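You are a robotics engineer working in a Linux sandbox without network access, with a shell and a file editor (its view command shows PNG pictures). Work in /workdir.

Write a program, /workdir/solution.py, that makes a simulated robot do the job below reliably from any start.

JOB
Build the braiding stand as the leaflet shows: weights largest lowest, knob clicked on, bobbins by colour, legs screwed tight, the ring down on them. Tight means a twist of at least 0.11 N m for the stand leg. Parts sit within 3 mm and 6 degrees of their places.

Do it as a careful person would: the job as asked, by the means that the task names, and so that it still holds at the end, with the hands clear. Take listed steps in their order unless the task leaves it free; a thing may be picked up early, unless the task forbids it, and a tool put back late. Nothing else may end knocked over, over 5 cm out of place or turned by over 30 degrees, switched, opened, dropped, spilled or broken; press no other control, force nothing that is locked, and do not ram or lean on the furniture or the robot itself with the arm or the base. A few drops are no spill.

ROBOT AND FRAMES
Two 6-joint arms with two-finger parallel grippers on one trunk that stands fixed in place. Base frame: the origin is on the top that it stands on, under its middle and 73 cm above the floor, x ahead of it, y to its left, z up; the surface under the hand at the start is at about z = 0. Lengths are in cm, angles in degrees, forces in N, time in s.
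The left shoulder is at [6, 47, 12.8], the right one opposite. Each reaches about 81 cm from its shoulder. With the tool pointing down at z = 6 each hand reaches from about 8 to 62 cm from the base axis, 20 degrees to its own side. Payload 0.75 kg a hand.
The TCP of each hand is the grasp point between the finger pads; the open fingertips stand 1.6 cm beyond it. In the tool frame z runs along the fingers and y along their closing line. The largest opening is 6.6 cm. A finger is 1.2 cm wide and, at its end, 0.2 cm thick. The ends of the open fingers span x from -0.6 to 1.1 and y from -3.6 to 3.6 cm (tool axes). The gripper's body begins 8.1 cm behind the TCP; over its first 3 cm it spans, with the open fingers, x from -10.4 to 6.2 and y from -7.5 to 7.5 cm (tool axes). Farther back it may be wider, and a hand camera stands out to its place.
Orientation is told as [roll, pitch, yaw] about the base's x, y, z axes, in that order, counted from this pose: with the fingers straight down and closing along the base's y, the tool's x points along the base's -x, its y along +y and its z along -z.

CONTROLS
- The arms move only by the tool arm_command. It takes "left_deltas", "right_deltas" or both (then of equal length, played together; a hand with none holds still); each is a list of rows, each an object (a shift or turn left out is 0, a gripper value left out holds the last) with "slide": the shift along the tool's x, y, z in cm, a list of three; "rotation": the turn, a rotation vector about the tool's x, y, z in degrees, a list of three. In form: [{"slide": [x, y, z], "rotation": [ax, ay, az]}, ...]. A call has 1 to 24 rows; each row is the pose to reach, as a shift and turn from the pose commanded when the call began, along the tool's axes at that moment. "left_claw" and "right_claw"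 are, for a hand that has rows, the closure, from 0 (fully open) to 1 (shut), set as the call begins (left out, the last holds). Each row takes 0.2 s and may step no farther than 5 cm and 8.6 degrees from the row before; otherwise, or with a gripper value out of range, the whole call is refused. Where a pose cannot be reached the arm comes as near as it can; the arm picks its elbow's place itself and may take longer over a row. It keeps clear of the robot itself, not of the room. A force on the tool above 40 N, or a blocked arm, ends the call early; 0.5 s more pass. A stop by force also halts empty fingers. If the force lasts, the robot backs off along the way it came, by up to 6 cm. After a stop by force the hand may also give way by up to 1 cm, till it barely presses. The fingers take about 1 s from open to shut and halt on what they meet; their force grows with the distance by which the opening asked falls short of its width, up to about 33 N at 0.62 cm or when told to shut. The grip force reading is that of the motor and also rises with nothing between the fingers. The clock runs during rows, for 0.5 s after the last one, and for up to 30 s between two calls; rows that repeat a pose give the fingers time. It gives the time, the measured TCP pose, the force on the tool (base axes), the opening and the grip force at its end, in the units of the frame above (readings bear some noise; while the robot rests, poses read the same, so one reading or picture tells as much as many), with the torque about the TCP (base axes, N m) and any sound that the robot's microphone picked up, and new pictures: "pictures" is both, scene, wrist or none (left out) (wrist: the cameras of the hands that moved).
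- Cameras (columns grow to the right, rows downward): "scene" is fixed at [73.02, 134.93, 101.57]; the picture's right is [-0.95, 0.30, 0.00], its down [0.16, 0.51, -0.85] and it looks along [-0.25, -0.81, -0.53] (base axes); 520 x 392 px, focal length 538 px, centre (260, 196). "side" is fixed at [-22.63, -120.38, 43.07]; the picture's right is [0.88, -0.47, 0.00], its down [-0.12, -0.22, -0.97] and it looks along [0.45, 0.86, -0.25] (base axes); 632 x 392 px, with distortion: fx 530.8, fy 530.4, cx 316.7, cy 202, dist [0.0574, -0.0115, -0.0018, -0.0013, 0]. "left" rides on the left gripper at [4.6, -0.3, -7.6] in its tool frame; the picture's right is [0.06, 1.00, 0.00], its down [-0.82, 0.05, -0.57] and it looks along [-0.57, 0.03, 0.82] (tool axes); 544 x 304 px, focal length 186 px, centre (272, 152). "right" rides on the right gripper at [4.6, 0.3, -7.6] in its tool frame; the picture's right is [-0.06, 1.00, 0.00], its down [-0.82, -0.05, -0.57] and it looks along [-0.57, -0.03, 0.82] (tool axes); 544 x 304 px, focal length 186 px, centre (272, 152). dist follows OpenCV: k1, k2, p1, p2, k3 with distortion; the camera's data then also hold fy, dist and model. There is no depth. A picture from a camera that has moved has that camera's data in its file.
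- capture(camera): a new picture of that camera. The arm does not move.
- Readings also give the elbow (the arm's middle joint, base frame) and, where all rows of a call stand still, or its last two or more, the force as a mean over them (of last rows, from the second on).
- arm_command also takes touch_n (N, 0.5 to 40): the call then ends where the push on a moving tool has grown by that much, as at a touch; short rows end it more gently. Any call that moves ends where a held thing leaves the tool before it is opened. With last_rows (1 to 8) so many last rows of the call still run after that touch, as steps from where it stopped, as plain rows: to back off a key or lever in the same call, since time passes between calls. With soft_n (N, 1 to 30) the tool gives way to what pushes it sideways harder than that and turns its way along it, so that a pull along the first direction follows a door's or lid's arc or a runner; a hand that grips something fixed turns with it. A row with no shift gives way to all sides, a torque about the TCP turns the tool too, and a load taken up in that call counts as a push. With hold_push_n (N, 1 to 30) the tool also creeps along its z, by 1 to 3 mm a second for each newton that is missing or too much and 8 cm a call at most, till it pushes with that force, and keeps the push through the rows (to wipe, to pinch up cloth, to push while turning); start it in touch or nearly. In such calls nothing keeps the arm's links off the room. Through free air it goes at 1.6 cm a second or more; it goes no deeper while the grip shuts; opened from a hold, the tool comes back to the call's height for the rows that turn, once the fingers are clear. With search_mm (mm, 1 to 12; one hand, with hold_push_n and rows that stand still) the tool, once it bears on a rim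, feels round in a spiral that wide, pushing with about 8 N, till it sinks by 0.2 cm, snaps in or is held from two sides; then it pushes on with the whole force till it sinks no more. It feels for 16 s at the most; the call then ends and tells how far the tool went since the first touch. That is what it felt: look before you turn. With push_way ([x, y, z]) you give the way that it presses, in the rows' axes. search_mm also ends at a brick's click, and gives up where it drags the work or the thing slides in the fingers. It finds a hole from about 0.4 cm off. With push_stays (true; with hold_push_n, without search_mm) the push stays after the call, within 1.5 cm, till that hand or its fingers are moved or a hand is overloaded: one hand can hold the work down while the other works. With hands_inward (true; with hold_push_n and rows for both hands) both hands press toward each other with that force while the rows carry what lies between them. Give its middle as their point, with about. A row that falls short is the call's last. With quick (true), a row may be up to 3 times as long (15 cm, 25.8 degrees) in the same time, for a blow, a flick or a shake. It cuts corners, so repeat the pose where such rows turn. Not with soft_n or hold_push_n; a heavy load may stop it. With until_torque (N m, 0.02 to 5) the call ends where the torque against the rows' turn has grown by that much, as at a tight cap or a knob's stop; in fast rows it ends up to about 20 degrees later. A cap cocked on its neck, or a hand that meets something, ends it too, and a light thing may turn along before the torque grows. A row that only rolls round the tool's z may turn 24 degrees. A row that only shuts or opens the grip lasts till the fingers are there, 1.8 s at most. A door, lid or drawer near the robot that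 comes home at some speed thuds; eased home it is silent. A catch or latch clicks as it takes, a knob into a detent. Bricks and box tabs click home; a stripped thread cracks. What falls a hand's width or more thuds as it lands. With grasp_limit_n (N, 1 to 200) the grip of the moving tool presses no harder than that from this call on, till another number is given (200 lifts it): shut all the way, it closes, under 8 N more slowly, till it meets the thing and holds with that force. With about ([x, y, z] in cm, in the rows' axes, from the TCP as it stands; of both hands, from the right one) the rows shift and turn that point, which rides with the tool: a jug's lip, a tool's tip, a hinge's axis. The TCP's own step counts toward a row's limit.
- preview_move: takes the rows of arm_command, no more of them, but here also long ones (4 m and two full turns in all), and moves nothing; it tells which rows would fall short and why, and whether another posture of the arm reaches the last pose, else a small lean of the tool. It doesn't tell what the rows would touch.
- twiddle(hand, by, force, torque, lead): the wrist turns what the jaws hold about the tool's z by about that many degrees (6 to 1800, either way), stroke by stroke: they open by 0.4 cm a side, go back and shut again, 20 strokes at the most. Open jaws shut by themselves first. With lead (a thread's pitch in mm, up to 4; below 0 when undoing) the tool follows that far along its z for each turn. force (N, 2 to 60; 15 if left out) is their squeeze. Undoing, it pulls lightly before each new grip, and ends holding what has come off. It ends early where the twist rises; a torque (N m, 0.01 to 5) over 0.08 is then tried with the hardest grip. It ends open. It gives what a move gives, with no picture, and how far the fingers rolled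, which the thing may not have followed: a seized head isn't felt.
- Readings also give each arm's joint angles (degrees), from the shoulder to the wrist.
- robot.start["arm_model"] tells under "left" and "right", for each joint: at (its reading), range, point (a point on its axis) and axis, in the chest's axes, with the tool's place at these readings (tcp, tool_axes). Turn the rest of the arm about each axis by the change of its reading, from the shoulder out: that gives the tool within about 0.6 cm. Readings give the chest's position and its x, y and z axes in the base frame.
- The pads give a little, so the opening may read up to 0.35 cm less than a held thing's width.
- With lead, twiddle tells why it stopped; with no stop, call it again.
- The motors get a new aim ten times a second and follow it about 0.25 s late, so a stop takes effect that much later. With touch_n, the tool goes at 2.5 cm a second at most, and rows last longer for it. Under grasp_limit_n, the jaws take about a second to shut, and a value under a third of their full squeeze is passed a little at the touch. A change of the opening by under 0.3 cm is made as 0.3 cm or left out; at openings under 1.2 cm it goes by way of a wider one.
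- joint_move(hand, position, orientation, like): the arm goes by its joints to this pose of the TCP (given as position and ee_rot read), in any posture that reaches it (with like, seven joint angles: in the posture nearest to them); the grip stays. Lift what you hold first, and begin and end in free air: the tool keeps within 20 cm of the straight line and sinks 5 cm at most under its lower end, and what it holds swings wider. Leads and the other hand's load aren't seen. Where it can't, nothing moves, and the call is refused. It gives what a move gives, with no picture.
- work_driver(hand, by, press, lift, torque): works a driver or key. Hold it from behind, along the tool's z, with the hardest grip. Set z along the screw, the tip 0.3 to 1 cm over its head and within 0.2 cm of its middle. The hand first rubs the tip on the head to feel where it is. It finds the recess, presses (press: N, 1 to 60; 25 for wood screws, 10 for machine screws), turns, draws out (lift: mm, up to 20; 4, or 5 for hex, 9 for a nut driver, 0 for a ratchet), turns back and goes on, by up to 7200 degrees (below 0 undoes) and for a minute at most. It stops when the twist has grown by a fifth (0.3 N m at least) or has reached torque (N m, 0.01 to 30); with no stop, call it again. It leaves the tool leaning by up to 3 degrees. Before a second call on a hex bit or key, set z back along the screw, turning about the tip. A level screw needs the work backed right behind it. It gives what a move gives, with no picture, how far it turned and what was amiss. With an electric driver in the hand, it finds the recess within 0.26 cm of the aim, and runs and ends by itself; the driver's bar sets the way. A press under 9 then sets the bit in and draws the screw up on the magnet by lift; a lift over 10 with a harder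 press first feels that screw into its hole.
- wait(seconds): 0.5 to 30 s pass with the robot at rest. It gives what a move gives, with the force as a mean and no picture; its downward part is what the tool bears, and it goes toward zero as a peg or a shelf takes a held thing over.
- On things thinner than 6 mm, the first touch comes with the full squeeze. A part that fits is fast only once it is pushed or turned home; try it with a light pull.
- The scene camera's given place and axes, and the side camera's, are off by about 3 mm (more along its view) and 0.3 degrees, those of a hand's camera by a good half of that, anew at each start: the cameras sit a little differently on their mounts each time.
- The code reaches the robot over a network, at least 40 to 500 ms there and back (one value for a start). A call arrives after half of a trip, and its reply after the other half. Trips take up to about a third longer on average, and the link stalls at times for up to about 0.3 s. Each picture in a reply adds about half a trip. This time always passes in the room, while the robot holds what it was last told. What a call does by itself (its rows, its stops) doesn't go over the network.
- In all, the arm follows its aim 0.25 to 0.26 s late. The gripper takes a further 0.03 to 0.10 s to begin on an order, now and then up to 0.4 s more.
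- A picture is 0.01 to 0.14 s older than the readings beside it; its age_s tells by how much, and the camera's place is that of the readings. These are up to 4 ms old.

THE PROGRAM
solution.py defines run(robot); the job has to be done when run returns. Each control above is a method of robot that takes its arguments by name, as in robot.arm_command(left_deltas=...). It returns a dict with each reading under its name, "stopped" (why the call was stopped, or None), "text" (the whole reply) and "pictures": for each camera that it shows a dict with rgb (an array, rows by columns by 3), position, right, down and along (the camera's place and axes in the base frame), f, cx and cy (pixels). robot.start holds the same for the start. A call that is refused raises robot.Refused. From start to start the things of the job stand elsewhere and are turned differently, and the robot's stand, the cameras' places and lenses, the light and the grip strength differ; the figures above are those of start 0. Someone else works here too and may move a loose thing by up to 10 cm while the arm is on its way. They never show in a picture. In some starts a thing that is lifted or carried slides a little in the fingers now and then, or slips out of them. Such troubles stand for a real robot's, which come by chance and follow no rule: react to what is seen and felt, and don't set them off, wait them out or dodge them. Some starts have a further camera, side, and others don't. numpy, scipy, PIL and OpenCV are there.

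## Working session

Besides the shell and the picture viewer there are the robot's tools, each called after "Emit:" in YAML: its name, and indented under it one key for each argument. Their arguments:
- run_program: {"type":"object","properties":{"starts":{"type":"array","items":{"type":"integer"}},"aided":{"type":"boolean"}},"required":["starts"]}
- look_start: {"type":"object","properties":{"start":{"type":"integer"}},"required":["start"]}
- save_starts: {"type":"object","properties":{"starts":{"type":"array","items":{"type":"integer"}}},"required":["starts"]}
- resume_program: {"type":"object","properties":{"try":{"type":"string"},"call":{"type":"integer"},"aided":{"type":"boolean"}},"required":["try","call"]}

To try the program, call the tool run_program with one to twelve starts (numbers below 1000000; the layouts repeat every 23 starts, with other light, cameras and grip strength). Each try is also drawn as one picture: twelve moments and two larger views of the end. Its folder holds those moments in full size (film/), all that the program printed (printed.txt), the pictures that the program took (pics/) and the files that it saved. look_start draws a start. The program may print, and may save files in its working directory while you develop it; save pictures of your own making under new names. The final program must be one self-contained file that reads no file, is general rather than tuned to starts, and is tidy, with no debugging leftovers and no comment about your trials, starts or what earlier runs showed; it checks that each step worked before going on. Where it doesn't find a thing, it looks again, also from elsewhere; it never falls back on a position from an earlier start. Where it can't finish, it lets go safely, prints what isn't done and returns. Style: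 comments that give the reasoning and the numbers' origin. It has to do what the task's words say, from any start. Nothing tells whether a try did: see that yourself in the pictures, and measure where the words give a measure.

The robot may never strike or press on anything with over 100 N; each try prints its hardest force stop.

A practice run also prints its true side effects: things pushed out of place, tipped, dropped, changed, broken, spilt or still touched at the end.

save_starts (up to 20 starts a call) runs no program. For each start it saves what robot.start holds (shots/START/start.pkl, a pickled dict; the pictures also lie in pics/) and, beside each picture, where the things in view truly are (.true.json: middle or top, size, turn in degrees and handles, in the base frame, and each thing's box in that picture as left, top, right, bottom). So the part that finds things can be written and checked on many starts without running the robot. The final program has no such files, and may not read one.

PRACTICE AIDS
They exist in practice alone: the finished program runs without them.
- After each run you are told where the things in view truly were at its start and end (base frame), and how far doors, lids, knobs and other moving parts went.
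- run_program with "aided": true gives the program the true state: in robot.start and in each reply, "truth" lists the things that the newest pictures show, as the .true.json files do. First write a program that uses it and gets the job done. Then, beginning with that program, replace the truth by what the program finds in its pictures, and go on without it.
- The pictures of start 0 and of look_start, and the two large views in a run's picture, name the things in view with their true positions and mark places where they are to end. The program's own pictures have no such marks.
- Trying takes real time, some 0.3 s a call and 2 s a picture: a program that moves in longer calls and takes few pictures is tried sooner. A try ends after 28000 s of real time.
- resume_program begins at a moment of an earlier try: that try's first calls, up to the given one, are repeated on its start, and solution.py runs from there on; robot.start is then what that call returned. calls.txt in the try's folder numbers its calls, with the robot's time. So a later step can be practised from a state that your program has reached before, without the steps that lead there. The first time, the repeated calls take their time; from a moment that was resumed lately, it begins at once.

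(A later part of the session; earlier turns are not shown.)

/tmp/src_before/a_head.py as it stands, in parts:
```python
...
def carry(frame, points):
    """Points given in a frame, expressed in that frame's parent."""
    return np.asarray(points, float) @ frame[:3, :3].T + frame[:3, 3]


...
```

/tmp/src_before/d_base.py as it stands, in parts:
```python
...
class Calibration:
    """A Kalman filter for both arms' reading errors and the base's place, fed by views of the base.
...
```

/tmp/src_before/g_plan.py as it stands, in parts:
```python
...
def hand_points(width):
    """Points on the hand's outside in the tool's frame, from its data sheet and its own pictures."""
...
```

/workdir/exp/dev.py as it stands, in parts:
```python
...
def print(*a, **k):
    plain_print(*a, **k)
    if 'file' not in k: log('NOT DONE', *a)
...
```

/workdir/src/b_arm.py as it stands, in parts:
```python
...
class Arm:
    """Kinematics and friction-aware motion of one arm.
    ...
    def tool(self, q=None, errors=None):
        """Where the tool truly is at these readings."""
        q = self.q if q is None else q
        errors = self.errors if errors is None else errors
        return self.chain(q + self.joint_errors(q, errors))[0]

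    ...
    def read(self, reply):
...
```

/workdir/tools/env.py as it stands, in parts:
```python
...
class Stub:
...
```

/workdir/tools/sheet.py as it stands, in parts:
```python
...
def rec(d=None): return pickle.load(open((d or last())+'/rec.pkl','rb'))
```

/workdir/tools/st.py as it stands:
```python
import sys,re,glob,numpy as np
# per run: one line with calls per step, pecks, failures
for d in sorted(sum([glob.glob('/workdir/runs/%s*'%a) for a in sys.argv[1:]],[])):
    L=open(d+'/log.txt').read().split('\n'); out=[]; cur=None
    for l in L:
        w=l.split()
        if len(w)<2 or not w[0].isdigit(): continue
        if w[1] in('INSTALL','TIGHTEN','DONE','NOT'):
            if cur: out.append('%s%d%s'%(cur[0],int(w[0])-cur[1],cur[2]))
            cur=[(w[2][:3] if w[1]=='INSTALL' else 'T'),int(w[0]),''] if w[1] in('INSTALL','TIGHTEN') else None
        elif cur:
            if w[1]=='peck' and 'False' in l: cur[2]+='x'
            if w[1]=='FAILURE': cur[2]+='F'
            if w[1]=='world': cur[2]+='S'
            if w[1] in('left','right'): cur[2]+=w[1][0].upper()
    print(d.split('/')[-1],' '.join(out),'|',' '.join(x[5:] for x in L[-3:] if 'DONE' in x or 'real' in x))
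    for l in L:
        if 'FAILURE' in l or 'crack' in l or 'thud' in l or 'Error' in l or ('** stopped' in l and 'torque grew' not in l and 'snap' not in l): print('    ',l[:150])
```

Emit:
run_program:
  starts: [47,48,50,52,53,54,55,57,58,59,61,66]

```text
start 47: the program ran to its end; ended at 1467 s after 813 calls; force stops 0; side effects: none; picture: runs/025_start47/film.png
truly, at the start (base frame, cm): braiding stand base middle [32.8, -0.6, 4.1], turned -93.0 degrees; largest counterweight middle [44.3, -42.6, 0.6], turned -160.0 degrees; large counterweight middle [13.1, -27.7, 0.6], turned 28.0 degrees; small counterweight middle [38.6, -19.0, 0.6], turned 79.0 degrees; smallest counterweight middle [47.3, -31.1, 0.6], turned 140.0 degrees; braiding bobbin middle [41.9, -26.9, 1.8], turned -81.0 degrees; braiding bobbin middle [25.3, -43.6, 1.8], turned 114.0 degrees; braiding bobbin middle [25.7, -18.6, 1.8], turned -17.0 degrees; braiding bobbin middle [34.3, -31.7, 1.8], turned -115.0 degrees; braiding bobbin middle [32.3, -38.0, 1.8], turned 38.0 degrees; braiding bobbin middle [16.1, -21.1, 1.8], turned -99.0 degrees; braiding bobbin middle [27.2, -26.5, 1.8], turned -75.0 degrees; braiding bobbin middle [31.8, -20.1, 1.8], turned 72.0 degrees; top ring middle [37.0, 28.4, 0.8], turned -105.0 degrees; weight knob middle [59.1, -32.8, 1.1], turned 48.0 degrees; stand leg middle [20.6, 35.6, 8.7], turned -100.0 degrees
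truly, at the end (base frame, cm): braiding stand base middle [32.4, -0.9, 4.1], turned -92.0 degrees; largest counterweight middle [32.4, -0.9, 2.8], turned -86.0 degrees; large counterweight middle [32.4, -0.9, 4.0], turned 27.0 degrees; small counterweight middle [32.4, -1.0, 5.2], turned 107.0 degrees; smallest counterweight middle [32.4, -0.9, 6.4], turned -144.0 degrees; braiding bobbin middle [41.5, -4.3, 4.0], turned -54.0 degrees; braiding bobbin middle [23.3, 2.5, 4.0], turned 139.0 degrees; braiding bobbin middle [23.1, -3.8, 4.0], turned 50.0 degrees; braiding bobbin middle [41.7, 1.9, 4.0], turned -115.0 degrees; braiding bobbin middle [35.8, 8.1, 4.0], turned 80.0 degrees; braiding bobbin middle [29.0, -10.0, 4.0], turned -144.0 degrees; braiding bobbin middle [29.7, 8.4, 4.0], turned -39.0 degrees; braiding bobbin middle [35.2, -10.2, 4.0], turned 81.0 degrees; top ring middle [32.4, -0.9, 16.0], turned -92.0 degrees; weight knob middle [32.4, -0.9, 8.2], turned 62.0 degrees; stand leg middle [36.3, -5.1, 9.5], turned -122.0 degrees

start 48: the program ran to its end; ended at 1523 s after 934 calls; force stops 0; side effects: none; picture: runs/025_start48/film.png
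truly, at the start (base frame, cm): braiding stand base middle [35.1, -2.4, 4.1], turned 92.0 degrees; largest counterweight middle [5.1, -30.7, 0.6], turned -91.0 degrees; large counterweight middle [51.9, -34.9, 0.6], turned 3.0 degrees; small counterweight middle [15.4, -25.4, 0.6], turned 128.0 degrees; smallest counterweight middle [12.2, -13.6, 0.6], turned -14.0 degrees; braiding bobbin middle [30.5, -25.5, 1.8], turned -58.0 degrees; braiding bobbin middle [25.4, -43.0, 1.8], turned 108.0 degrees; braiding bobbin middle [18.7, -17.0, 1.8], turned -61.0 degrees; braiding bobbin middle [42.1, -33.0, 1.8], turned -110.0 degrees; braiding bobbin middle [36.7, -41.9, 1.8], turned -129.0 degrees; braiding bobbin middle [36.5, -31.7, 1.8], turned 5.0 degrees; braiding bobbin middle [24.3, -35.0, 1.8], turned -55.0 degrees; braiding bobbin middle [31.2, -18.8, 1.8], turned -81.0 degrees; top ring middle [39.7, 24.7, 0.8], turned -92.0 degrees; weight knob middle [43.4, -27.7, 1.1], turned -95.0 degrees; stand leg middle [23.4, 30.7, 8.7], turned -115.0 degrees
truly, at the end (base frame, cm): braiding stand base middle [34.7, -2.7, 4.1], turned 92.0 degrees; largest counterweight middle [34.8, -2.6, 2.8], turned -89.0 degrees; large counterweight middle [34.8, -2.7, 4.0], turned 65.0 degrees; small counterweight middle [34.7, -2.6, 5.2], turned 135.0 degrees; smallest counterweight middle [34.7, -2.7, 6.4], turned -11.0 degrees; braiding bobbin middle [44.0, -5.4, 4.0], turned -50.0 degrees; braiding bobbin middle [25.4, 0.1, 4.0], turned 175.0 degrees; braiding bobbin middle [43.8, 0.8, 4.0], turned -66.0 degrees; braiding bobbin middle [25.6, -6.1, 4.0], turned -50.0 degrees; braiding bobbin middle [32.0, -11.9, 4.0], turned -112.0 degrees; braiding bobbin middle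 [37.4, 6.7, 4.0], turned 40.0 degrees; braiding bobbin middle [31.3, 6.4, 4.0], turned -22.0 degrees; braiding bobbin middle [38.2, -11.7, 4.0], turned -94.0 degrees; top ring middle [34.7, -2.7, 16.0], turned -178.0 degrees; weight knob middle [34.7, -2.7, 8.2], turned -108.0 degrees; stand leg middle [38.9, -6.5, 9.5], turned -99.0 degrees

start 50: the program ran to its end; ended at 504 s after 243 calls; force stops 10, the hardest at 55 N; side effects: none; picture: runs/025_start50/film.png
truly, at the start (base frame, cm): braiding stand base middle [32.5, 4.8, 4.1], turned -92.0 degrees; largest counterweight middle [49.0, -22.3, 0.6], turned -76.0 degrees; large counterweight middle [37.7, -22.1, 0.6], turned -8.0 degrees; small counterweight middle [33.9, -28.8, 0.6], turned -128.0 degrees; smallest counterweight middle [20.5, -27.6, 0.6], turned -175.0 degrees; braiding bobbin middle [34.0, -15.8, 1.8], turned -63.0 degrees; braiding bobbin middle [12.2, -26.2, 1.8], turned 0.0 degrees; braiding bobbin middle [16.5, -10.4, 1.8], turned -153.0 degrees; braiding bobbin middle [29.0, -21.4, 1.8], turned -89.0 degrees; braiding bobbin middle [38.8, -38.2, 1.8], turned 120.0 degrees; braiding bobbin middle [13.9, -19.2, 1.8], turned -71.0 degrees; braiding bobbin middle [29.3, -39.7, 1.8], turned -56.0 degrees; braiding bobbin middle [22.7, -16.8, 1.8], turned -81.0 degrees; top ring middle [31.7, 28.5, 0.8], turned -89.0 degrees; weight knob middle [56.1, -20.9, 1.1], turned -65.0 degrees; stand leg middle [11.3, 28.2, 8.7], turned -79.0 degrees
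truly, at the end (base frame, cm): braiding stand base middle [32.5, 4.8, 4.1], turned -92.0 degrees; largest counterweight middle [32.5, 4.8, 2.8], turned -79.0 degrees; large counterweight middle [32.5, 4.7, 4.0], turned -11.0 degrees; small counterweight middle [32.5, 4.7, 5.2], turned -102.0 degrees; smallest counterweight middle [32.5, 4.7, 6.4], turned -178.0 degrees; braiding bobbin middle [34.0, -15.8, 1.8], turned -63.0 degrees; braiding bobbin middle [12.2, -26.2, 1.8], turned 0.0 degrees; braiding bobbin middle [16.5, -10.4, 1.8], turned -153.0 degrees; braiding bobbin middle [29.0, -21.4, 1.8], turned -89.0 degrees; braiding bobbin middle [38.8, -38.2, 1.8], turned 120.0 degrees; braiding bobbin middle [13.9, -19.2, 1.8], turned -71.0 degrees; braiding bobbin middle [29.3, -39.7, 1.8], turned -56.0 degrees; braiding bobbin middle [22.7, -16.8, 1.8], turned -81.0 degrees; top ring middle [31.7, 28.5, 0.8], turned -89.0 degrees; weight knob middle [56.1, -20.9, 1.1], turned -65.0 degrees; stand leg middle [11.3, 28.2, 8.7], turned -79.0 degrees
Not done: the right arm was stopped: stopped in row 5 (right hand): the force on the tool passed its limit at 40 N (the readings are from after the stop); the commanded pose is now the measured one
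Not mounted: knob, yellow bobbin, yellow bobbin, red bobbin, red bobbin, green bobbin, green bobbin, blue bobbin, blue bobbin, leg, leg, leg, leg, ring

start 52: the program ran to its end; ended at 1548 s after 925 calls; force stops 0; side effects: none; picture: runs/025_start52/film.png
truly, at the start (base frame, cm): braiding stand base middle [34.0, -1.0, 4.1], turned -90.0 degrees; largest counterweight middle [40.3, -45.5, 0.6], turned 36.0 degrees; large counterweight middle [39.6, -20.9, 0.6], turned -101.0 degrees; small counterweight middle [8.1, -7.7, 0.6], turned -25.0 degrees; smallest counterweight middle [40.1, -28.5, 0.6], turned 21.0 degrees; braiding bobbin middle [28.4, -26.3, 1.8], turned 11.0 degrees; braiding bobbin middle [15.0, -31.9, 1.8], turned 100.0 degrees; braiding bobbin middle [15.7, -8.5, 1.8], turned 86.0 degrees; braiding bobbin middle [38.7, -38.3, 1.8], turned 98.0 degrees; braiding bobbin middle [24.7, -42.5, 1.8], turned 60.0 degrees; braiding bobbin middle [19.7, -17.6, 1.8], turned 4.0 degrees; braiding bobbin middle [22.3, -30.0, 1.8], turned 67.0 degrees; braiding bobbin middle [26.4, -17.6, 1.8], turned 149.0 degrees; top ring middle [40.5, 24.4, 0.8], turned -75.0 degrees; weight knob middle [52.3, -33.6, 1.1], turned 116.0 degrees; stand leg middle [20.6, 37.6, 8.7], turned -74.0 degrees
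truly, at the end (base frame, cm): braiding stand base middle [33.7, -0.9, 4.1], turned -90.0 degrees; largest counterweight middle [33.7, -0.9, 2.8], turned 50.0 degrees; large counterweight middle [33.7, -0.9, 4.0], turned -71.0 degrees; small counterweight middle [33.7, -0.9, 5.2], turned 35.0 degrees; smallest counterweight middle [33.8, -0.9, 6.4], turned 50.0 degrees; braiding bobbin middle [24.5, 2.2, 4.0], turned 43.0 degrees; braiding bobbin middle [42.9, -4.0, 4.0], turned 100.0 degrees; braiding bobbin middle [42.9, 2.2, 4.0], turned 113.0 degrees; braiding bobbin middle [24.5, -4.0, 4.0], turned 157.0 degrees; braiding bobbin middle [30.6, -10.0, 4.0], turned 52.0 degrees; braiding bobbin middle [36.8, 8.3, 4.0], turned -55.0 degrees; braiding bobbin middle [30.6, 8.3, 4.0], turned 82.0 degrees; braiding bobbin middle [36.8, -10.1, 4.0], turned 158.0 degrees; top ring middle [33.7, -0.9, 16.0], turned -179.0 degrees; weight knob middle [33.7, -0.9, 8.2], turned 168.0 degrees; stand leg middle [29.7, 3.1, 9.5], turned -113.0 degrees

start 53: the program ran to its end; ended at 399 s after 203 calls; force stops 0; side effects: none; picture: runs/025_start53/film.png
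truly, at the start (base frame, cm): braiding stand base middle [27.4, -1.3, 4.1], turned -94.0 degrees; largest counterweight middle [40.1, -42.1, 0.6], turned 117.0 degrees; large counterweight middle [17.5, -19.1, 0.6], turned 176.0 degrees; small counterweight middle [44.3, -19.3, 0.6], turned 150.0 degrees; smallest counterweight middle [56.3, -27.2, 0.6], turned -14.0 degrees; braiding bobbin middle [43.0, -26.4, 1.8], turned -74.0 degrees; braiding bobbin middle [26.6, -33.9, 1.8], turned -12.0 degrees; braiding bobbin middle [25.8, -18.7, 1.8], turned 94.0 degrees; braiding bobbin middle [35.1, -25.0, 1.8], turned -83.0 degrees; braiding bobbin middle [42.2, -32.5, 1.8], turned -64.0 degrees; braiding bobbin middle [11.2, -24.9, 1.8], turned 20.0 degrees; braiding bobbin middle [17.8, -30.4, 1.8], turned 29.0 degrees; braiding bobbin middle [33.7, -18.1, 1.8], turned -87.0 degrees; top ring middle [40.2, 26.5, 0.8], turned -89.0 degrees; weight knob middle [50.9, -35.9, 1.1], turned -98.0 degrees; stand leg middle [23.6, 32.6, 8.7], turned -119.0 degrees
truly, at the end (base frame, cm): braiding stand base middle [27.4, -1.3, 4.1], turned -94.0 degrees; largest counterweight middle [27.5, -1.3, 2.8], turned -171.0 degrees; large counterweight middle [27.4, -1.3, 4.0], turned -157.0 degrees; small counterweight middle [36.0, -7.9, 2.8], turned 156.0 degrees; smallest counterweight middle [56.3, -27.2, 0.6], turned -14.0 degrees; braiding bobbin middle [43.0, -26.4, 1.8], turned -74.0 degrees; braiding bobbin middle [26.6, -33.9, 1.8], turned -12.0 degrees; braiding bobbin middle [25.8, -18.7, 1.8], turned 94.0 degrees; braiding bobbin middle [35.1, -25.0, 1.8], turned -83.0 degrees; braiding bobbin middle [42.2, -32.5, 1.8], turned -64.0 degrees; braiding bobbin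 middle [11.2, -24.9, 1.8], turned 20.0 degrees; braiding bobbin middle [17.8, -30.4, 1.8], turned 29.0 degrees; braiding bobbin middle [33.7, -18.1, 1.8], turned -87.0 degrees; top ring middle [40.2, 26.5, 0.8], turned -89.0 degrees; weight knob middle [50.9, -35.9, 1.1], turned -98.0 degrees; stand leg middle [23.6, 32.6, 8.7], turned -119.0 degrees
Not done: the right arm was stopped: stopped in row 10 (right hand): the held thing left the tool; the commanded pose is now the measured one
Not mounted: small weight, smallest weight, knob, yellow bobbin, yellow bobbin, red bobbin, red bobbin, green bobbin, green bobbin, blue bobbin, blue bobbin, leg, leg, leg, leg, ring

start 54: the program ran to its end; ended at 1466 s after 840 calls; force stops 0; side effects: none; picture: runs/025_start54/film.png
truly, at the start (base frame, cm): braiding stand base middle [25.3, -1.6, 4.1], turned -6.0 degrees; largest counterweight middle [49.5, -26.5, 0.6], turned -89.0 degrees; large counterweight middle [18.9, -33.8, 0.6], turned -27.0 degrees; small counterweight middle [39.5, -30.5, 0.6], turned -82.0 degrees; smallest counterweight middle [40.9, -16.6, 0.6], turned -179.0 degrees; braiding bobbin middle [31.5, -24.7, 1.8], turned -97.0 degrees; braiding bobbin middle [28.0, -37.9, 1.8], turned 49.0 degrees; braiding bobbin middle [25.7, -18.5, 1.8], turned -84.0 degrees; braiding bobbin middle [41.8, -23.7, 1.8], turned -8.0 degrees; braiding bobbin middle [42.9, -43.3, 1.8], turned 28.0 degrees; braiding bobbin middle [15.2, -19.8, 1.8], turned 79.0 degrees; braiding bobbin middle [29.5, -30.7, 1.8], turned -98.0 degrees; braiding bobbin middle [34.4, -18.7, 1.8], turned -98.0 degrees; top ring middle [41.8, 22.9, 0.8], turned -175.0 degrees; weight knob middle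 [56.9, -29.8, 1.1], turned 84.0 degrees; stand leg middle [27.4, 32.4, 8.7], turned -125.0 degrees
truly, at the end (base frame, cm): braiding stand base middle [25.2, -2.2, 4.1], turned -5.0 degrees; largest counterweight middle [25.2, -2.2, 2.8], turned -5.0 degrees; large counterweight middle [25.2, -2.1, 4.0], turned 11.0 degrees; small counterweight middle [25.2, -2.1, 5.2], turned -29.0 degrees; smallest counterweight middle [25.2, -2.1, 6.4], turned -178.0 degrees; braiding bobbin middle [21.3, -11.1, 4.0], turned -119.0 degrees; braiding bobbin middle [29.1, 6.8, 4.0], turned 108.0 degrees; braiding bobbin middle [27.6, -11.6, 4.0], turned -78.0 degrees; braiding bobbin middle [22.9, 7.2, 4.0], turned 32.0 degrees; braiding bobbin middle [34.1, -6.1, 4.0], turned 77.0 degrees; braiding bobbin middle [16.4, 1.7, 4.0], turned 90.0 degrees; braiding bobbin middle [34.6, 0.1, 4.0], turned -88.0 degrees; braiding bobbin middle [15.8, -4.5, 4.0], turned -71.0 degrees; top ring middle [25.2, -2.2, 16.0], turned 175.0 degrees; weight knob middle [25.2, -2.2, 8.2], turned 138.0 degrees; stand leg middle [28.9, -6.5, 9.5], turned -115.0 degrees

start 55: the program ran to its end; ended at 2221 s after 1189 calls; force stops 0; side effects: none; picture: runs/025_start55/film.png
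truly, at the start (base frame, cm): braiding stand base middle [29.0, 4.0, 4.1], turned -90.0 degrees; largest counterweight middle [49.4, -27.3, 0.6], turned -169.0 degrees; large counterweight middle [42.2, -15.1, 0.6], turned -98.0 degrees; small counterweight middle [34.7, -28.3, 0.6], turned -112.0 degrees; smallest counterweight middle [32.0, -36.9, 0.6], turned -114.0 degrees; braiding bobbin middle [24.1, -19.4, 1.8], turned 66.0 degrees; braiding bobbin middle [10.2, -35.0, 1.8], turned -27.0 degrees; braiding bobbin middle [15.2, -11.3, 1.8], turned 55.0 degrees; braiding bobbin middle [26.1, -28.6, 1.8], turned -77.0 degrees; braiding bobbin middle [12.4, -26.3, 1.8], turned -150.0 degrees; braiding bobbin middle [8.1, -9.2, 1.8], turned 106.0 degrees; braiding bobbin middle [9.0, -18.2, 1.8], turned -74.0 degrees; braiding bobbin middle [34.5, -13.6, 1.8], turned 36.0 degrees; top ring middle [36.4, 31.7, 0.8], turned -76.0 degrees; weight knob middle [25.6, -13.1, 1.1], turned 171.0 degrees; stand leg middle [16.3, 37.1, 8.7], turned -103.0 degrees
truly, at the end (base frame, cm): braiding stand base middle [29.0, 4.0, 4.1], turned -90.0 degrees; largest counterweight middle [29.0, 4.0, 2.8], turned -108.0 degrees; large counterweight middle [29.1, 4.0, 4.0], turned -37.0 degrees; small counterweight middle [29.0, 3.9, 5.2], turned -81.0 degrees; smallest counterweight middle [29.0, 4.0, 6.4], turned -71.0 degrees; braiding bobbin middle [24.1, -19.4, 1.8], turned 66.0 degrees; braiding bobbin middle [10.2, -35.0, 1.8], turned -27.0 degrees; braiding bobbin middle [17.4, -10.7, 1.6], turned 97.0 degrees; braiding bobbin middle [38.2, 7.1, 4.0], turned -32.0 degrees; braiding bobbin middle [12.4, -26.3, 1.8], turned -150.0 degrees; braiding bobbin middle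 [8.1, -9.2, 1.8], turned 106.0 degrees; braiding bobbin middle [9.0, -18.2, 1.8], turned -74.0 degrees; braiding bobbin middle [34.5, -13.6, 1.8], turned 36.0 degrees; top ring middle [36.4, 31.7, 0.8], turned -76.0 degrees; weight knob middle [29.0, 4.0, 8.2], turned 157.0 degrees; stand leg middle [16.3, 37.1, 8.7], turned -103.0 degrees
Not done: the yellow bobbin was not found within reach
Not mounted: yellow bobbin, red bobbin, red bobbin, green bobbin, green bobbin, blue bobbin, blue bobbin, leg, leg, leg, leg, ring

start 57: the program ran to its end; ended at 1977 s after 1098 calls; force stops 0; side effects: none; picture: runs/025_start57/film.png
truly, at the start (base frame, cm): braiding stand base middle [33.2, -0.1, 4.1], turned -3.0 degrees; largest counterweight middle [40.2, -45.9, 0.6], turned 83.0 degrees; large counterweight middle [38.6, -30.3, 0.6], turned 19.0 degrees; small counterweight middle [20.2, -17.7, 0.6], turned -89.0 degrees; smallest counterweight middle [42.8, -20.1, 0.6], turned -76.0 degrees; braiding bobbin middle [27.1, -29.3, 1.8], turned -100.0 degrees; braiding bobbin middle [20.1, -42.1, 1.8], turned -52.0 degrees; braiding bobbin middle [26.0, -19.1, 1.8], turned -142.0 degrees; braiding bobbin middle [32.5, -32.5, 1.8], turned -87.0 degrees; braiding bobbin middle [26.8, -35.7, 1.8], turned -154.0 degrees; braiding bobbin middle [8.3, -22.9, 1.8], turned -45.0 degrees; braiding bobbin middle [21.3, -25.4, 1.8], turned 87.0 degrees; braiding bobbin middle [32.6, -20.6, 1.8], turned -55.0 degrees; top ring middle [41.0, 24.0, 0.8], turned -70.0 degrees; weight knob middle [50.7, -30.3, 1.1], turned -151.0 degrees; stand leg middle [21.0, 36.0, 8.7], turned -74.0 degrees
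truly, at the end (base frame, cm): braiding stand base middle [33.1, -0.5, 4.1], turned -5.0 degrees; small counterweight middle [33.2, -0.5, 5.2], turned -33.0 degrees; smallest counterweight middle [33.2, -0.5, 6.4], turned -63.0 degrees; braiding bobbin middle [37.0, 8.5, 4.0], turned -102.0 degrees; braiding bobbin middle [29.3, -9.4, 4.0], turned -41.0 degrees; braiding bobbin middle [30.8, 9.0, 4.0], turned -98.0 degrees; braiding bobbin middle [35.5, -9.9, 4.0], turned -31.0 degrees; braiding bobbin middle [42.1, -4.3, 4.0], turned -129.0 degrees; braiding bobbin middle [24.2, 3.3, 4.0], turned -63.0 degrees; braiding bobbin middle [23.7, -2.8, 4.0], turned 95.0 degrees; braiding bobbin middle [42.6, 1.9, 4.0], turned -59.0 degrees; top ring middle [33.1, -0.5, 16.0], turned 175.0 degrees; weight knob middle [33.1, -0.5, 8.2], turned -110.0 degrees; stand leg middle [36.8, -4.8, 9.5], turned -89.0 degrees; stand leg middle [37.4, 3.2, 9.5], turned -75.0 degrees; stand leg middle [29.4, 3.9, 9.5], turned -72.0 degrees

start 58: the program ran to its end; ended at 1770 s after 1060 calls; force stops 0; side effects: none; picture: runs/025_start58/film.png
truly, at the start (base frame, cm): braiding stand base middle [32.7, -0.4, 4.1], turned -88.0 degrees; largest counterweight middle [7.3, -17.1, 0.6], turned 65.0 degrees; large counterweight middle [23.5, -22.6, 0.6], turned -168.0 degrees; small counterweight middle [43.0, -43.3, 0.6], turned 73.0 degrees; smallest counterweight middle [42.4, -18.1, 0.6], turned 19.0 degrees; braiding bobbin middle [41.2, -25.0, 1.8], turned 116.0 degrees; braiding bobbin middle [22.8, -43.3, 1.8], turned 79.0 degrees; braiding bobbin middle [13.9, -5.6, 1.8], turned 53.0 degrees; braiding bobbin middle [31.4, -24.3, 1.8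], turned -43.0 degrees; braiding bobbin middle [31.0, -39.4, 1.8], turned -108.0 degrees; braiding bobbin middle [25.7, -33.3, 1.8], turned -171.0 degrees; braiding bobbin middle [18.9, -37.9, 1.8], turned -1.0 degrees; braiding bobbin middle [33.6, -16.5, 1.8], turned 160.0 degrees; top ring middle [41.1, 28.0, 0.8], turned -75.0 degrees; weight knob middle [57.4, -28.0, 1.1], turned 4.0 degrees; stand leg middle [25.6, 36.7, 8.7], turned -97.0 degrees
truly, at the end (base frame, cm): braiding stand base middle [32.5, -0.3, 4.1], turned -88.0 degrees; largest counterweight middle [32.5, -0.3, 2.8], turned 76.0 degrees; large counterweight middle [32.5, -0.3, 4.0], turned -120.0 degrees; small counterweight middle [32.6, -0.3, 5.2], turned 135.0 degrees; smallest counterweight middle [32.6, -0.3, 6.4], turned 37.0 degrees; braiding bobbin middle [41.8, -3.2, 4.0], turned 148.0 degrees; braiding bobbin middle [23.3, 2.5, 4.0], turned 157.0 degrees; braiding bobbin middle [41.6, 3.0, 4.0], turned 69.0 degrees; braiding bobbin middle [23.5, -3.7, 4.0], turned -6.0 degrees; braiding bobbin middle [29.8, -9.6, 4.0], turned -81.0 degrees; braiding bobbin middle [35.4, 9.0, 4.0], turned -170.0 degrees; braiding bobbin middle [35.9, -9.5, 4.0], turned 26.0 degrees; braiding bobbin middle [29.2, 8.8, 4.0], turned 174.0 degrees; top ring middle [32.5, -0.3, 16.0], turned -178.0 degrees; stand leg middle [36.7, -4.2, 9.5], turned -106.0 degrees; stand leg middle [28.7, -4.5, 9.5], turned -108.0 degrees

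start 59: the program ran to its end; ended at 1956 s after 984 calls; force stops 0; side effects: none; picture: runs/025_start59/film.png
truly, at the start (base frame, cm): braiding stand base middle [35.2, 9.2, 4.1], turned -89.0 degrees; largest counterweight middle [41.7, -28.7, 0.6], turned -106.0 degrees; large counterweight middle [6.6, -23.6, 0.6], turned 114.0 degrees; small counterweight middle [49.2, -24.0, 0.6], turned -118.0 degrees; smallest counterweight middle [44.4, -9.5, 0.6], turned -161.0 degrees; braiding bobbin middle [51.6, -17.0, 1.8], turned 17.0 degrees; braiding bobbin middle [13.7, -29.6, 1.8], turned -26.0 degrees; braiding bobbin middle [11.2, 2.8, 1.8], turned -12.0 degrees; braiding bobbin middle [28.1, -27.6, 1.8], turned 82.0 degrees; braiding bobbin middle [43.2, -39.6, 1.8], turned -170.0 degrees; braiding bobbin middle [34.0, -20.0, 1.8], turned 46.0 degrees; braiding bobbin middle [12.4, -17.3, 1.8], turned -86.0 degrees; braiding bobbin middle [29.8, -10.8, 1.8], turned 29.0 degrees; top ring middle [40.4, 36.0, 0.8], turned -83.0 degrees; weight knob middle [54.5, -29.7, 1.1], turned -100.0 degrees; stand leg middle [10.7, 32.8, 8.7], turned -74.0 degrees
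truly, at the end (base frame, cm): braiding stand base middle [35.2, 9.0, 4.1], turned -90.0 degrees; largest counterweight middle [35.1, 9.0, 2.8], turned -27.0 degrees; large counterweight middle [35.1, 9.0, 4.0], turned 39.0 degrees; small counterweight middle [35.1, 9.0, 5.2], turned -103.0 degrees; smallest counterweight middle [35.1, 9.0, 6.4], turned -146.0 degrees; braiding bobbin middle [44.4, 5.9, 4.0], turned 62.0 degrees; braiding bobbin middle [26.0, 12.0, 4.0], turned -37.0 degrees; braiding bobbin middle [44.4, 12.2, 4.0], turned 113.0 degrees; braiding bobbin middle [26.0, 5.8, 4.0], turned 95.0 degrees; braiding bobbin middle [32.1, -0.3, 4.0], turned 131.0 degrees; braiding bobbin middle [38.2, 18.2, 4.0], turned 127.0 degrees; braiding bobbin middle [38.3, -0.2, 4.0], turned -96.0 degrees; braiding bobbin middle [32.0, 18.1, 4.0], turned 56.0 degrees; top ring middle [35.3, 8.9, 16.0], turned -90.0 degrees; weight knob middle [35.2, 9.0, 8.2], turned -54.0 degrees; stand leg middle [39.2, 5.0, 9.5], turned -27.0 degrees

start 61: the program ran to its end; ended at 879 s after 548 calls; force stops 1, the hardest at 40 N; side effects: bs bobbin green2 is still touched; picture: runs/025_start61/film.png
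truly, at the start (base frame, cm): braiding stand base middle [34.4, -1.4, 4.1], turned -90.0 degrees; largest counterweight middle [6.5, -21.5, 0.6], turned -148.0 degrees; large counterweight middle [42.1, -20.4, 0.6], turned -100.0 degrees; small counterweight middle [50.4, -30.9, 0.6], turned 35.0 degrees; smallest counterweight middle [22.9, -48.4, 0.6], turned 41.0 degrees; braiding bobbin middle [29.0, -25.0, 1.8], turned 113.0 degrees; braiding bobbin middle [19.5, -35.7, 1.8], turned -86.0 degrees; braiding bobbin middle [13.6, -9.5, 1.8], turned -110.0 degrees; braiding bobbin middle [37.9, -28.3, 1.8], turned -85.0 degrees; braiding bobbin middle [32.2, -38.9, 1.8], turned -91.0 degrees; braiding bobbin middle [17.3, -22.7, 1.8], turned 178.0 degrees; braiding bobbin middle [26.2, -32.9, 1.8], turned -126.0 degrees; braiding bobbin middle [30.5, -18.5, 1.8], turned -117.0 degrees; top ring middle [40.8, 27.6, 0.8], turned 1.0 degrees; weight knob middle [41.5, -36.8, 1.1], turned -78.0 degrees; stand leg middle [12.7, 29.7, 8.7], turned -93.0 degrees
truly, at the end (base frame, cm): braiding stand base middle [44.2, -0.9, 4.1], turned -90.0 degrees; largest counterweight middle [44.2, -0.9, 2.8], turned -150.0 degrees; large counterweight middle [44.2, -0.9, 4.0], turned -65.0 degrees; small counterweight middle [44.2, -0.9, 5.2], turned 71.0 degrees; smallest counterweight middle [44.3, -0.9, 6.4], turned 154.0 degrees; braiding bobbin middle [53.4, -4.0, 4.0], turned 118.0 degrees; braiding bobbin middle [35.1, 2.2, 4.0], turned -71.0 degrees; braiding bobbin middle [53.5, 2.2, 4.0], turned -59.0 degrees; braiding bobbin middle [35.1, -4.0, 4.0], turned -55.0 degrees; braiding bobbin middle [32.2, -38.9, 1.8], turned -91.0 degrees; braiding bobbin middle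 [17.3, -22.7, 1.8], turned 178.0 degrees; braiding bobbin middle [26.2, -32.9, 1.8], turned -126.0 degrees; braiding bobbin middle [47.8, -11.4, 21.7], turned -90.0 degrees; top ring middle [40.8, 27.6, 0.8], turned 1.0 degrees; weight knob middle [44.2, -0.9, 8.2], turned -33.0 degrees; stand leg middle [12.7, 29.7, 8.7], turned -93.0 degrees
Not done: the base is not where it was
Not mounted: green bobbin, green bobbin, blue bobbin, blue bobbin, leg, leg, leg, leg, ring

start 66: the program ran to its end; ended at 1566 s after 837 calls; force stops 0; side effects: none; picture: runs/025_start66/film.png
truly, at the start (base frame, cm): braiding stand base middle [33.4, -2.1, 4.1], turned -93.0 degrees; largest counterweight middle [45.3, -25.5, 0.6], turned -155.0 degrees; large counterweight middle [40.6, -43.9, 0.6], turned 169.0 degrees; small counterweight middle [59.7, -38.5, 0.6], turned 4.0 degrees; smallest counterweight middle [26.4, -36.7, 0.6], turned 99.0 degrees; braiding bobbin middle [41.1, -18.2, 1.8], turned -75.0 degrees; braiding bobbin middle [20.3, -45.0, 1.8], turned 109.0 degrees; braiding bobbin middle [17.1, -10.0, 1.8], turned -91.0 degrees; braiding bobbin middle [30.5, -26.4, 1.8], turned 122.0 degrees; braiding bobbin middle [37.0, -37.7, 1.8], turned -19.0 degrees; braiding bobbin middle [13.8, -23.9, 1.8], turned 178.0 degrees; braiding bobbin middle [5.5, -28.1, 1.8], turned -29.0 degrees; braiding bobbin middle [35.1, -18.9, 1.8], turned -14.0 degrees; top ring middle [37.0, 25.7, 0.8], turned -41.0 degrees; weight knob middle [43.4, -38.1, 1.1], turned -87.0 degrees; stand leg middle [11.1, 32.4, 8.7], turned -69.0 degrees
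truly, at the end (base frame, cm): braiding stand base middle [33.0, -2.4, 4.1], turned -93.0 degrees; largest counterweight middle [32.9, -2.4, 2.8], turned -52.0 degrees; large counterweight middle [33.0, -2.4, 4.0], turned -89.0 degrees; small counterweight middle [33.0, -2.3, 5.2], turned 2.0 degrees; smallest counterweight middle [33.0, -2.4, 6.4], turned 142.0 degrees; braiding bobbin middle [23.9, 1.1, 4.0], turned -56.0 degrees; braiding bobbin middle [42.0, -5.8, 4.0], turned 170.0 degrees; braiding bobbin middle [42.3, 0.3, 4.0], turned -115.0 degrees; braiding bobbin middle [23.7, -5.1, 4.0], turned 150.0 degrees; braiding bobbin middle [29.4, -11.4, 4.0], turned -5.0 degrees; braiding bobbin middle [36.4, 6.7, 4.0], turned 162.0 degrees; braiding bobbin middle [30.3, 6.9, 4.0], turned -56.0 degrees; braiding bobbin middle [35.7, -11.7, 4.0], turned -27.0 degrees; top ring middle [33.0, -2.4, 16.0], turned -93.0 degrees; weight knob middle [33.0, -2.4, 8.2], turned 1.0 degrees; stand leg middle [37.1, 1.4, 9.5], turned -68.0 degrees
```

```bash
cd /workdir; python3 tools/st.py 025 | cut -c1-330 | awk '!/^     /||c[$2 $3 $4 $5 $6]++<3'
```

```text
025_start47 lar31R lar30R sma28R sma29R kno33R yel27R yel27R red28R red28R gre32R gre28R blu30R blu28R leg39Lx T45 leg31L T47 leg26L T44 leg27L T45 rin66LF | DONE real 1122 cpu 67
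      799 FAILURE the ring does not go down on the legs
025_start48 lar30R lar32R sma27R sma29R kno30R yel156RxxxxxxxxxxxxxxF yel28R red26R red29R gre31R gre25R blu30R blu28R leg32L T47 leg30L T49 leg36L T49 leg31L T47 rin48L | DONE real 1211 cpu 80
      337 FAILURE the yellow bobbin does not go onto its peg
025_start50 lar27R lar30R sma29R sma31R kno61RFRFRFRFRFRFRFRFRFRF | DONE real 377 cpu 77
      182 ** stopped: stopped in row 24 (right hand): the force on the tool passed its limit at 43 N (the readings are from after the stop); the commanded 
      182 FAILURE the right arm was stopped: stopped in row 24 (right hand): the force on the tool passed its limit at 43 N (the readings are from after th
      190 ** stopped: stopped in row 6 (right hand): the force on the tool passed its limit at 54 N (the readings are from after the stop); the commanded p
      190 FAILURE the right arm was stopped: stopped in row 6 (right hand): the force on the tool passed its limit at 54 N (the readings are from after the
      196 ** stopped: stopped in row 6 (right hand): the force on the tool passed its limit at 55 N (the readings are from after the stop); the commanded p
      196 FAILURE the right arm was stopped: stopped in row 6 (right hand): the force on the tool passed its limit at 55 N (the readings are from after the
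025_start52 lar29R lar26R sma25R sma37RSR kno40Rx yel35L yel31R red29R red29R gre29R gre30R blu28R blu31R leg136LxxxxxxxxFx T48 leg30L T48 leg29L T45 leg28L T44 rin54L | DONE real 1177 cpu 73
      572 FAILURE the leg does not reach its seat
025_start53 lar27R lar26R sma85RFRSRSRSRSRSRSRSRSR | DONE real 306 cpu 57
025_start54 lar29R lar28R sma58RFRSRR sma33R kno31R yel29R yel27R red27R red31R gre27R gre30R blu26R blu28R leg27L T47 leg39Lx T46 leg34L T45 leg28L T44 rin62Lx | DONE real 1111 cpu 75
025_start55 lar26R lar30R sma28R sma28R kno50RSRx yel53LFR yel909SSSLSSSSLSSSSLSSSLSSSLSSSSLSSLSSSSLSSSS | DONE real 1572 cpu 546
      239 FAILURE the left arm was stopped: stopped in row 5 (left hand): the held thing left the tool; the commanded pose is now the measured one
025_start57 lar26R lar27R sma28R sma29R kno34R yel34R yel30R red53RLL red28R gre32R gre29R blu29R blu29R leg39L T49 leg52Lx T51 leg29LL T46 leg257SLxxxxxxxxxxxxxxF T47 rin56L | DONE real 1377 cpu 77
      968 FAILURE the leg does not go onto its peg
025_start58 lar99RFSRSRSRSRSRSRSR lar30R sma24R sma33R kno44Rx yel29L yel30R red33R red33R gre24R gre30R blu30R blu27R leg37LF T47 leg156Lxxxxxxxxxx T52 leg36L T49 leg47Lx T51 rin55L | DONE real 1325 cpu 91
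      546 FAILURE the base is not where it was
025_start59 lar50RFSR lar33R sma26R sma34R kno51Rxx yel32L yel33R red135Rxxxxxxxxxxxxx red38Rx gre31LL gre32R blu50RL blu30R leg31L T44 leg32L T43 leg28L T45 leg30L T43 rin49L | DONE real 1393 cpu 85
025_start61 lar27R lar43RF sma34R sma33RR kno28R yel34L yel31R red30R red26R gre194RFFFFFFFFxxFF | DONE real 641 cpu 56
      114 FAILURE the large weight does not reach its seat
      365 FAILURE the base is not where it was
      372 FAILURE the base is not where it was
      399 FAILURE the green bobbin does not reach its seat
025_start66 lar26R lar30R sma32RR sma28R kno39RSR yel33L yel30R red31R red29R gre35R gre27R blu32R blu29R leg35L T47 leg45Lx T47 leg34L T47 leg27L T45 rin45L | DONE real 1146 cpu 66
```

```bash
cd /workdir; awk '/INSTALL knob/{f=1} f' runs/025_start50/log.txt | head -24 | cut -c1-200; ls runs/025_start50/*.jpg | tail -5; ls runs/025_start50/film; cat tools/sheet.py
```

```text
 181 INSTALL knob [0. 0. 7.]
 181  move 9.1 relay 12.2 [ 56.22 -21.53  -0.02]
 181   right lean 28 [  18.58   55.5    44.07   25.76   85.51 -101.78] [ 62.23  28.85  79.22   5.8   42.56 -10.77]
 181   route 2.9 11
 182 ** stopped: stopped in row 24 (right hand): the force on the tool passed its limit at 43 N (the readings are from after the stop); the commanded pose is now the measured one heard: None
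 182 FAILURE the right arm was stopped: stopped in row 24 (right hand): the force on the tool passed its limit at 43 N (the readings are from after the stop); the commanded pose is now the measured on
 185   route 0.0 1
 188 board [33.  4.  0.] 0.83
 188   base 0.95 277 [ 0.04  0.    0.06  0.03 -0.04  0.04]
 188  move 9.1 relay 12.2 [ 56.22 -21.53  -0.02]
 188   right lean 28 [  18.58   55.49   44.1    25.76   85.5  -101.77] [ 62.28  28.94  79.05   5.72  42.62 -10.6 ]
 188   route 2.0 2
 190 ** stopped: stopped in row 6 (right hand): the force on the tool passed its limit at 54 N (the readings are from after the stop); the commanded pose is now the measured one heard: None
 190 FAILURE the right arm was stopped: stopped in row 6 (right hand): the force on the tool passed its limit at 54 N (the readings are from after the stop); the commanded pose is now the measured one
 192   route 0.0 1
 194 board [33.   4.5  0. ] 0.81
 194   base 0.95 274 [-0.03 -0.01 -0.    0.01  0.02  0.01]
 194  move 9.1 relay 12.2 [ 56.22 -21.53  -0.02]
 194   right lean 28 [  18.59   55.49   44.1    25.76   85.5  -101.76] [ 62.24  28.92  79.08   5.77  42.61 -10.68]
 194   route 2.1 2
 196 ** stopped: stopped in row 6 (right hand): the force on the tool passed its limit at 55 N (the readings are from after the stop); the commanded pose is now the measured one heard: None
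 196 FAILURE the right arm was stopped: stopped in row 6 (right hand): the force on the tool passed its limit at 55 N (the readings are from after the stop); the commanded pose is now the measured one
 198   route 0.0 1
 200 board [33.   4.5  0. ] 0.84
runs/025_start50/s0147_load.jpg
runs/025_start50/s0153_pre.jpg
runs/025_start50/s0162_load.jpg
runs/025_start50/s0164_load.jpg
runs/025_start50/s0178_load.jpg
00_0s.png
01_23s.png
02_44s.png
03_68s.png
04_92s.png
05_142s.png
06_170s.png
07_211s.png
08_265s.png
09_340s.png
10_400s.png
11_504s.png
import pickle, numpy as np, cv2, sys
def load(i): return pickle.load(open(f'/workdir/shots/{i}/start.pkl','rb'))
def grid(ims,nc):
    h=max(i.shape[0] for i in ims); w=max(i.shape[1] for i in ims)
    nr=(len(ims)+nc-1)//nc
    o=np.zeros((nr*h,nc*w,3),np.uint8)
    for k,i in enumerate(ims):
        o[(k//nc)*h:(k//nc)*h+i.shape[0],(k%nc)*w:(k%nc)*w+i.shape[1]]=i
    return o
def save(p,rgb): cv2.imwrite(p,rgb[...,::-1])
import glob
def last(k=1): return sorted(glob.glob('/workdir/runs/*'),key=lambda s:int(s.split('/')[-1].split('_')[0]))[-k]
def log(d=None): return pickle.load(open((d or last())+'/log.pkl','rb'))
def pic(r): return list(r['pictures'].values())[0]
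def up(i,s): return cv2.resize(i,None,fx=s,fy=s,interpolation=cv2.INTER_CUBIC)
def plot(series,w=500,h=260,title=''):
    o=np.full((h,w,3),255,np.uint8); X=np.concatenate([s[0] for s in series]); Y=np.concatenate([s[1] for s in series])
    x0,x1,y0,y1=X.min(),X.max()+1e-9,Y.min(),Y.max()+1e-9
    f=lambda x,y:np.c_[40+(np.asarray(x)-x0)/(x1-x0)*(w-50),h-20-(np.asarray(y)-y0)/(y1-y0)*(h-40)].astype(np.int32)
    for y in np.linspace(y0,y1,5):
        p=f([x0,x1],[y,y]); cv2.line(o,tuple(p[0]),tuple(p[1]),(220,220,220)); cv2.putText(o,'%.2f'%y,(0,p[0][1]+4),0,.35,(0,0,0))
    for s,c in zip(series,[(255,0,0),(0,0,255),(0,150,0),(0,0,0),(200,0,200),(200,150,0)]*5):
        p=f(*s[:2])
        if len(s)<3: cv2.polylines(o,[p],False,c,1,cv2.LINE_AA)
        for q in p: cv2.circle(o,tuple(q),2,c,-1)
    cv2.putText(o,'%s  x %.2f..%.2f'%(title,x0,x1),(50,h-4),0,.45,(0,0,0)); return o
def shots(pats,d=None,nc=3,crop=None,sc=1):
    d=d or last(); fs=[f for f in sorted(glob.glob(d+'/s[0-9]*.jpg')) if any(p in f.split('/')[-1] for p in pats)]; ims=[]
    for f in fs:
        o=cv2.imread(f)[...,::-1]
        if crop: o=o[crop[1]:crop[3],crop[0]:crop[2]]
        o=cv2.resize(o,None,fx=sc,fy=sc,interpolation=cv2.INTER_AREA if sc<1 else cv2.INTER_CUBIC).copy()
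        cv2.putText(o,f.split('/')[-1][1:-4],(3,14),0,.5,(255,0,255),1,cv2.LINE_AA); ims.append(o)
    save('/workdir/view/a.png',grid(ims,nc))
def rec(d=None): return pickle.load(open((d or last())+'/rec.pkl','rb'))
```

View /workdir/runs/025_start50/film.png

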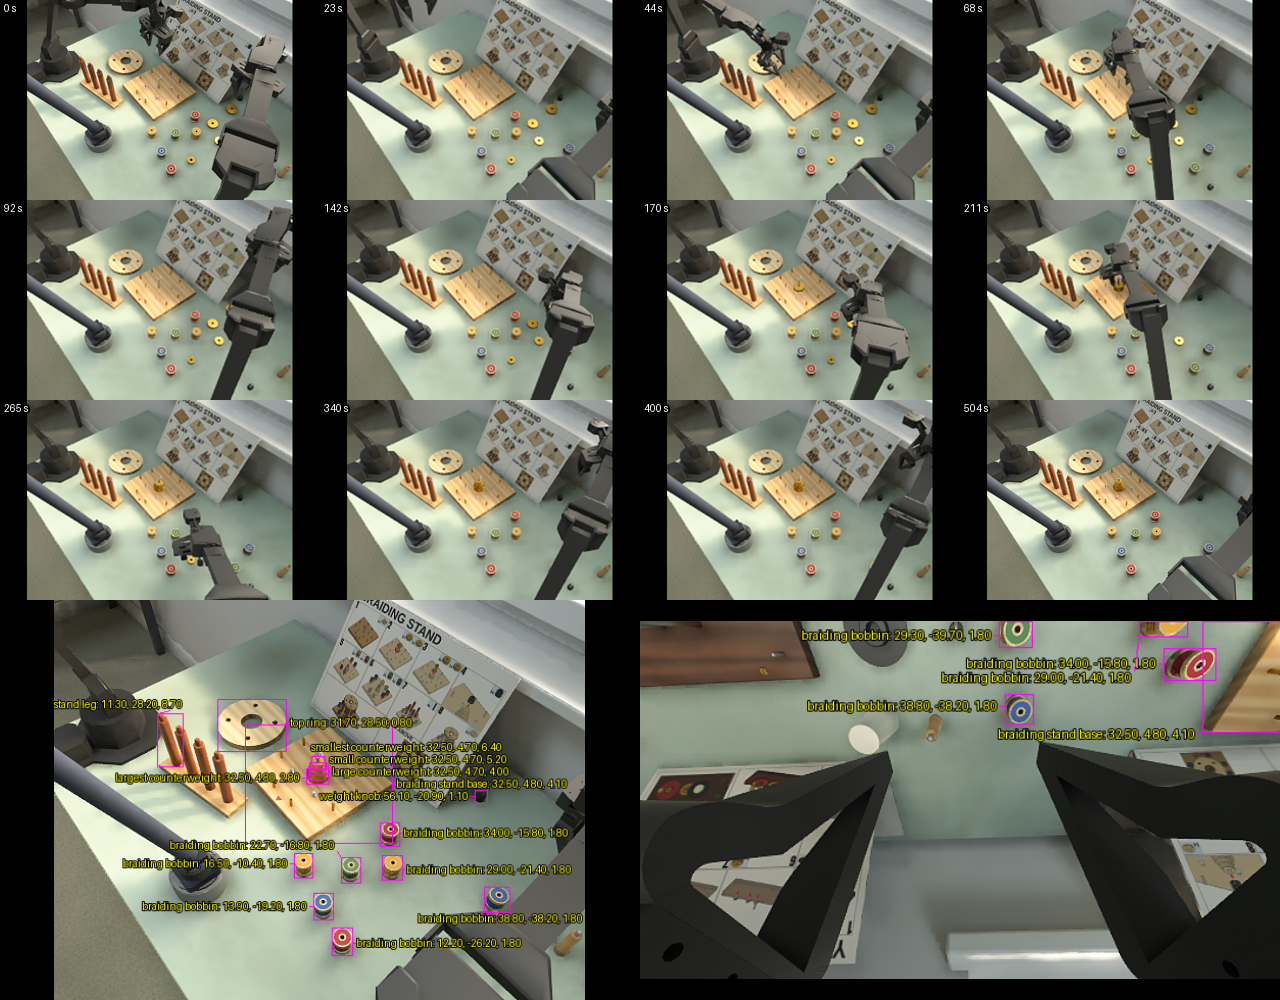

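```bash
cd /workdir; cat > /tmp/a.py <<'E'
exec(open('/workdir/tools/env.py').read())
r=rec('runs/025_start50'); a=Arm(Stub(r['start']),'right'); C=Calibration([Arm(Stub(r['start']),'left'),a]); C.state[:]=r['states'][178]['state']
for i in (181,189,195,201):
    n,kw,rp=r['calls'][i]; a.read(rp); T=a.tool(); P=carry(T,hand_points(a.width)); k=P[:,0].argmax()
    print(i,n,rp['stopped'] and 'STOP',T[:3,3],T[:3,2],a.force,rp['right_torque'],'max x',P[k],hand_points(a.width)[k],a.q)
E
python3 /tmp/a.py; python3 - <<'E'
import cv2,numpy as np
a=cv2.imread('/workdir/runs/025_start50/film/10_400s.png'); import glob
b=cv2.imread(sorted(glob.glob('/workdir/runs/025_start50/s*world.jpg'))[0]); print(a.shape,b.shape)
b=cv2.resize(b,None,fx=a.shape[0]/b.shape[0],fy=a.shape[0]/b.shape[0],interpolation=cv2.INTER_AREA)
cv2.imwrite('/workdir/view/a.png',np.hstack([a,b]))
E
```

```text
181 arm_command STOP [ 56.72 -22.16  18.14] [-0.14  0.47 -0.87] [-5.7 -1.2 -2.3] [-0.07, -0.07, 0.04] max x [ 65.14 -23.15  24.89] [ 2.2 -7.5 -7.5] [ 17.65  49.35  25.2   28.44 101.46 -97.6 ]
189 arm_command STOP [ 55.54 -26.06  18.05] [-0.07  0.29 -0.96] [1.  0.4 2.3] [0.0, 0.15, 0.02] max x [ 63.8  -27.32  24.95] [-2.2 -7.5 -7.5] [ 18.08  38.76  41.89  15.82  95.86 -56.68]
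195 arm_command STOP [ 55.58 -26.22  18.21] [-0.06  0.29 -0.96] [10.1  3.5  4.1] [0.04, -0.11, 0.02] max x [ 63.82 -27.54  25.12] [-2.2 -7.5 -7.5] [ 17.94  38.59  41.87  15.71  95.89 -56.28]
201 arm_command STOP [ 55.93 -25.93  18.26] [-0.05  0.3  -0.95] [6.5 2.4 7.6] [-0.04, -0.6, -0.34] max x [ 64.07 -27.09  25.31] [-2.2 -7.5 -7.5] [ 17.92  39.18  40.86  16.31  95.57 -58.36]
(400, 640, 3) (800, 560, 3)
```

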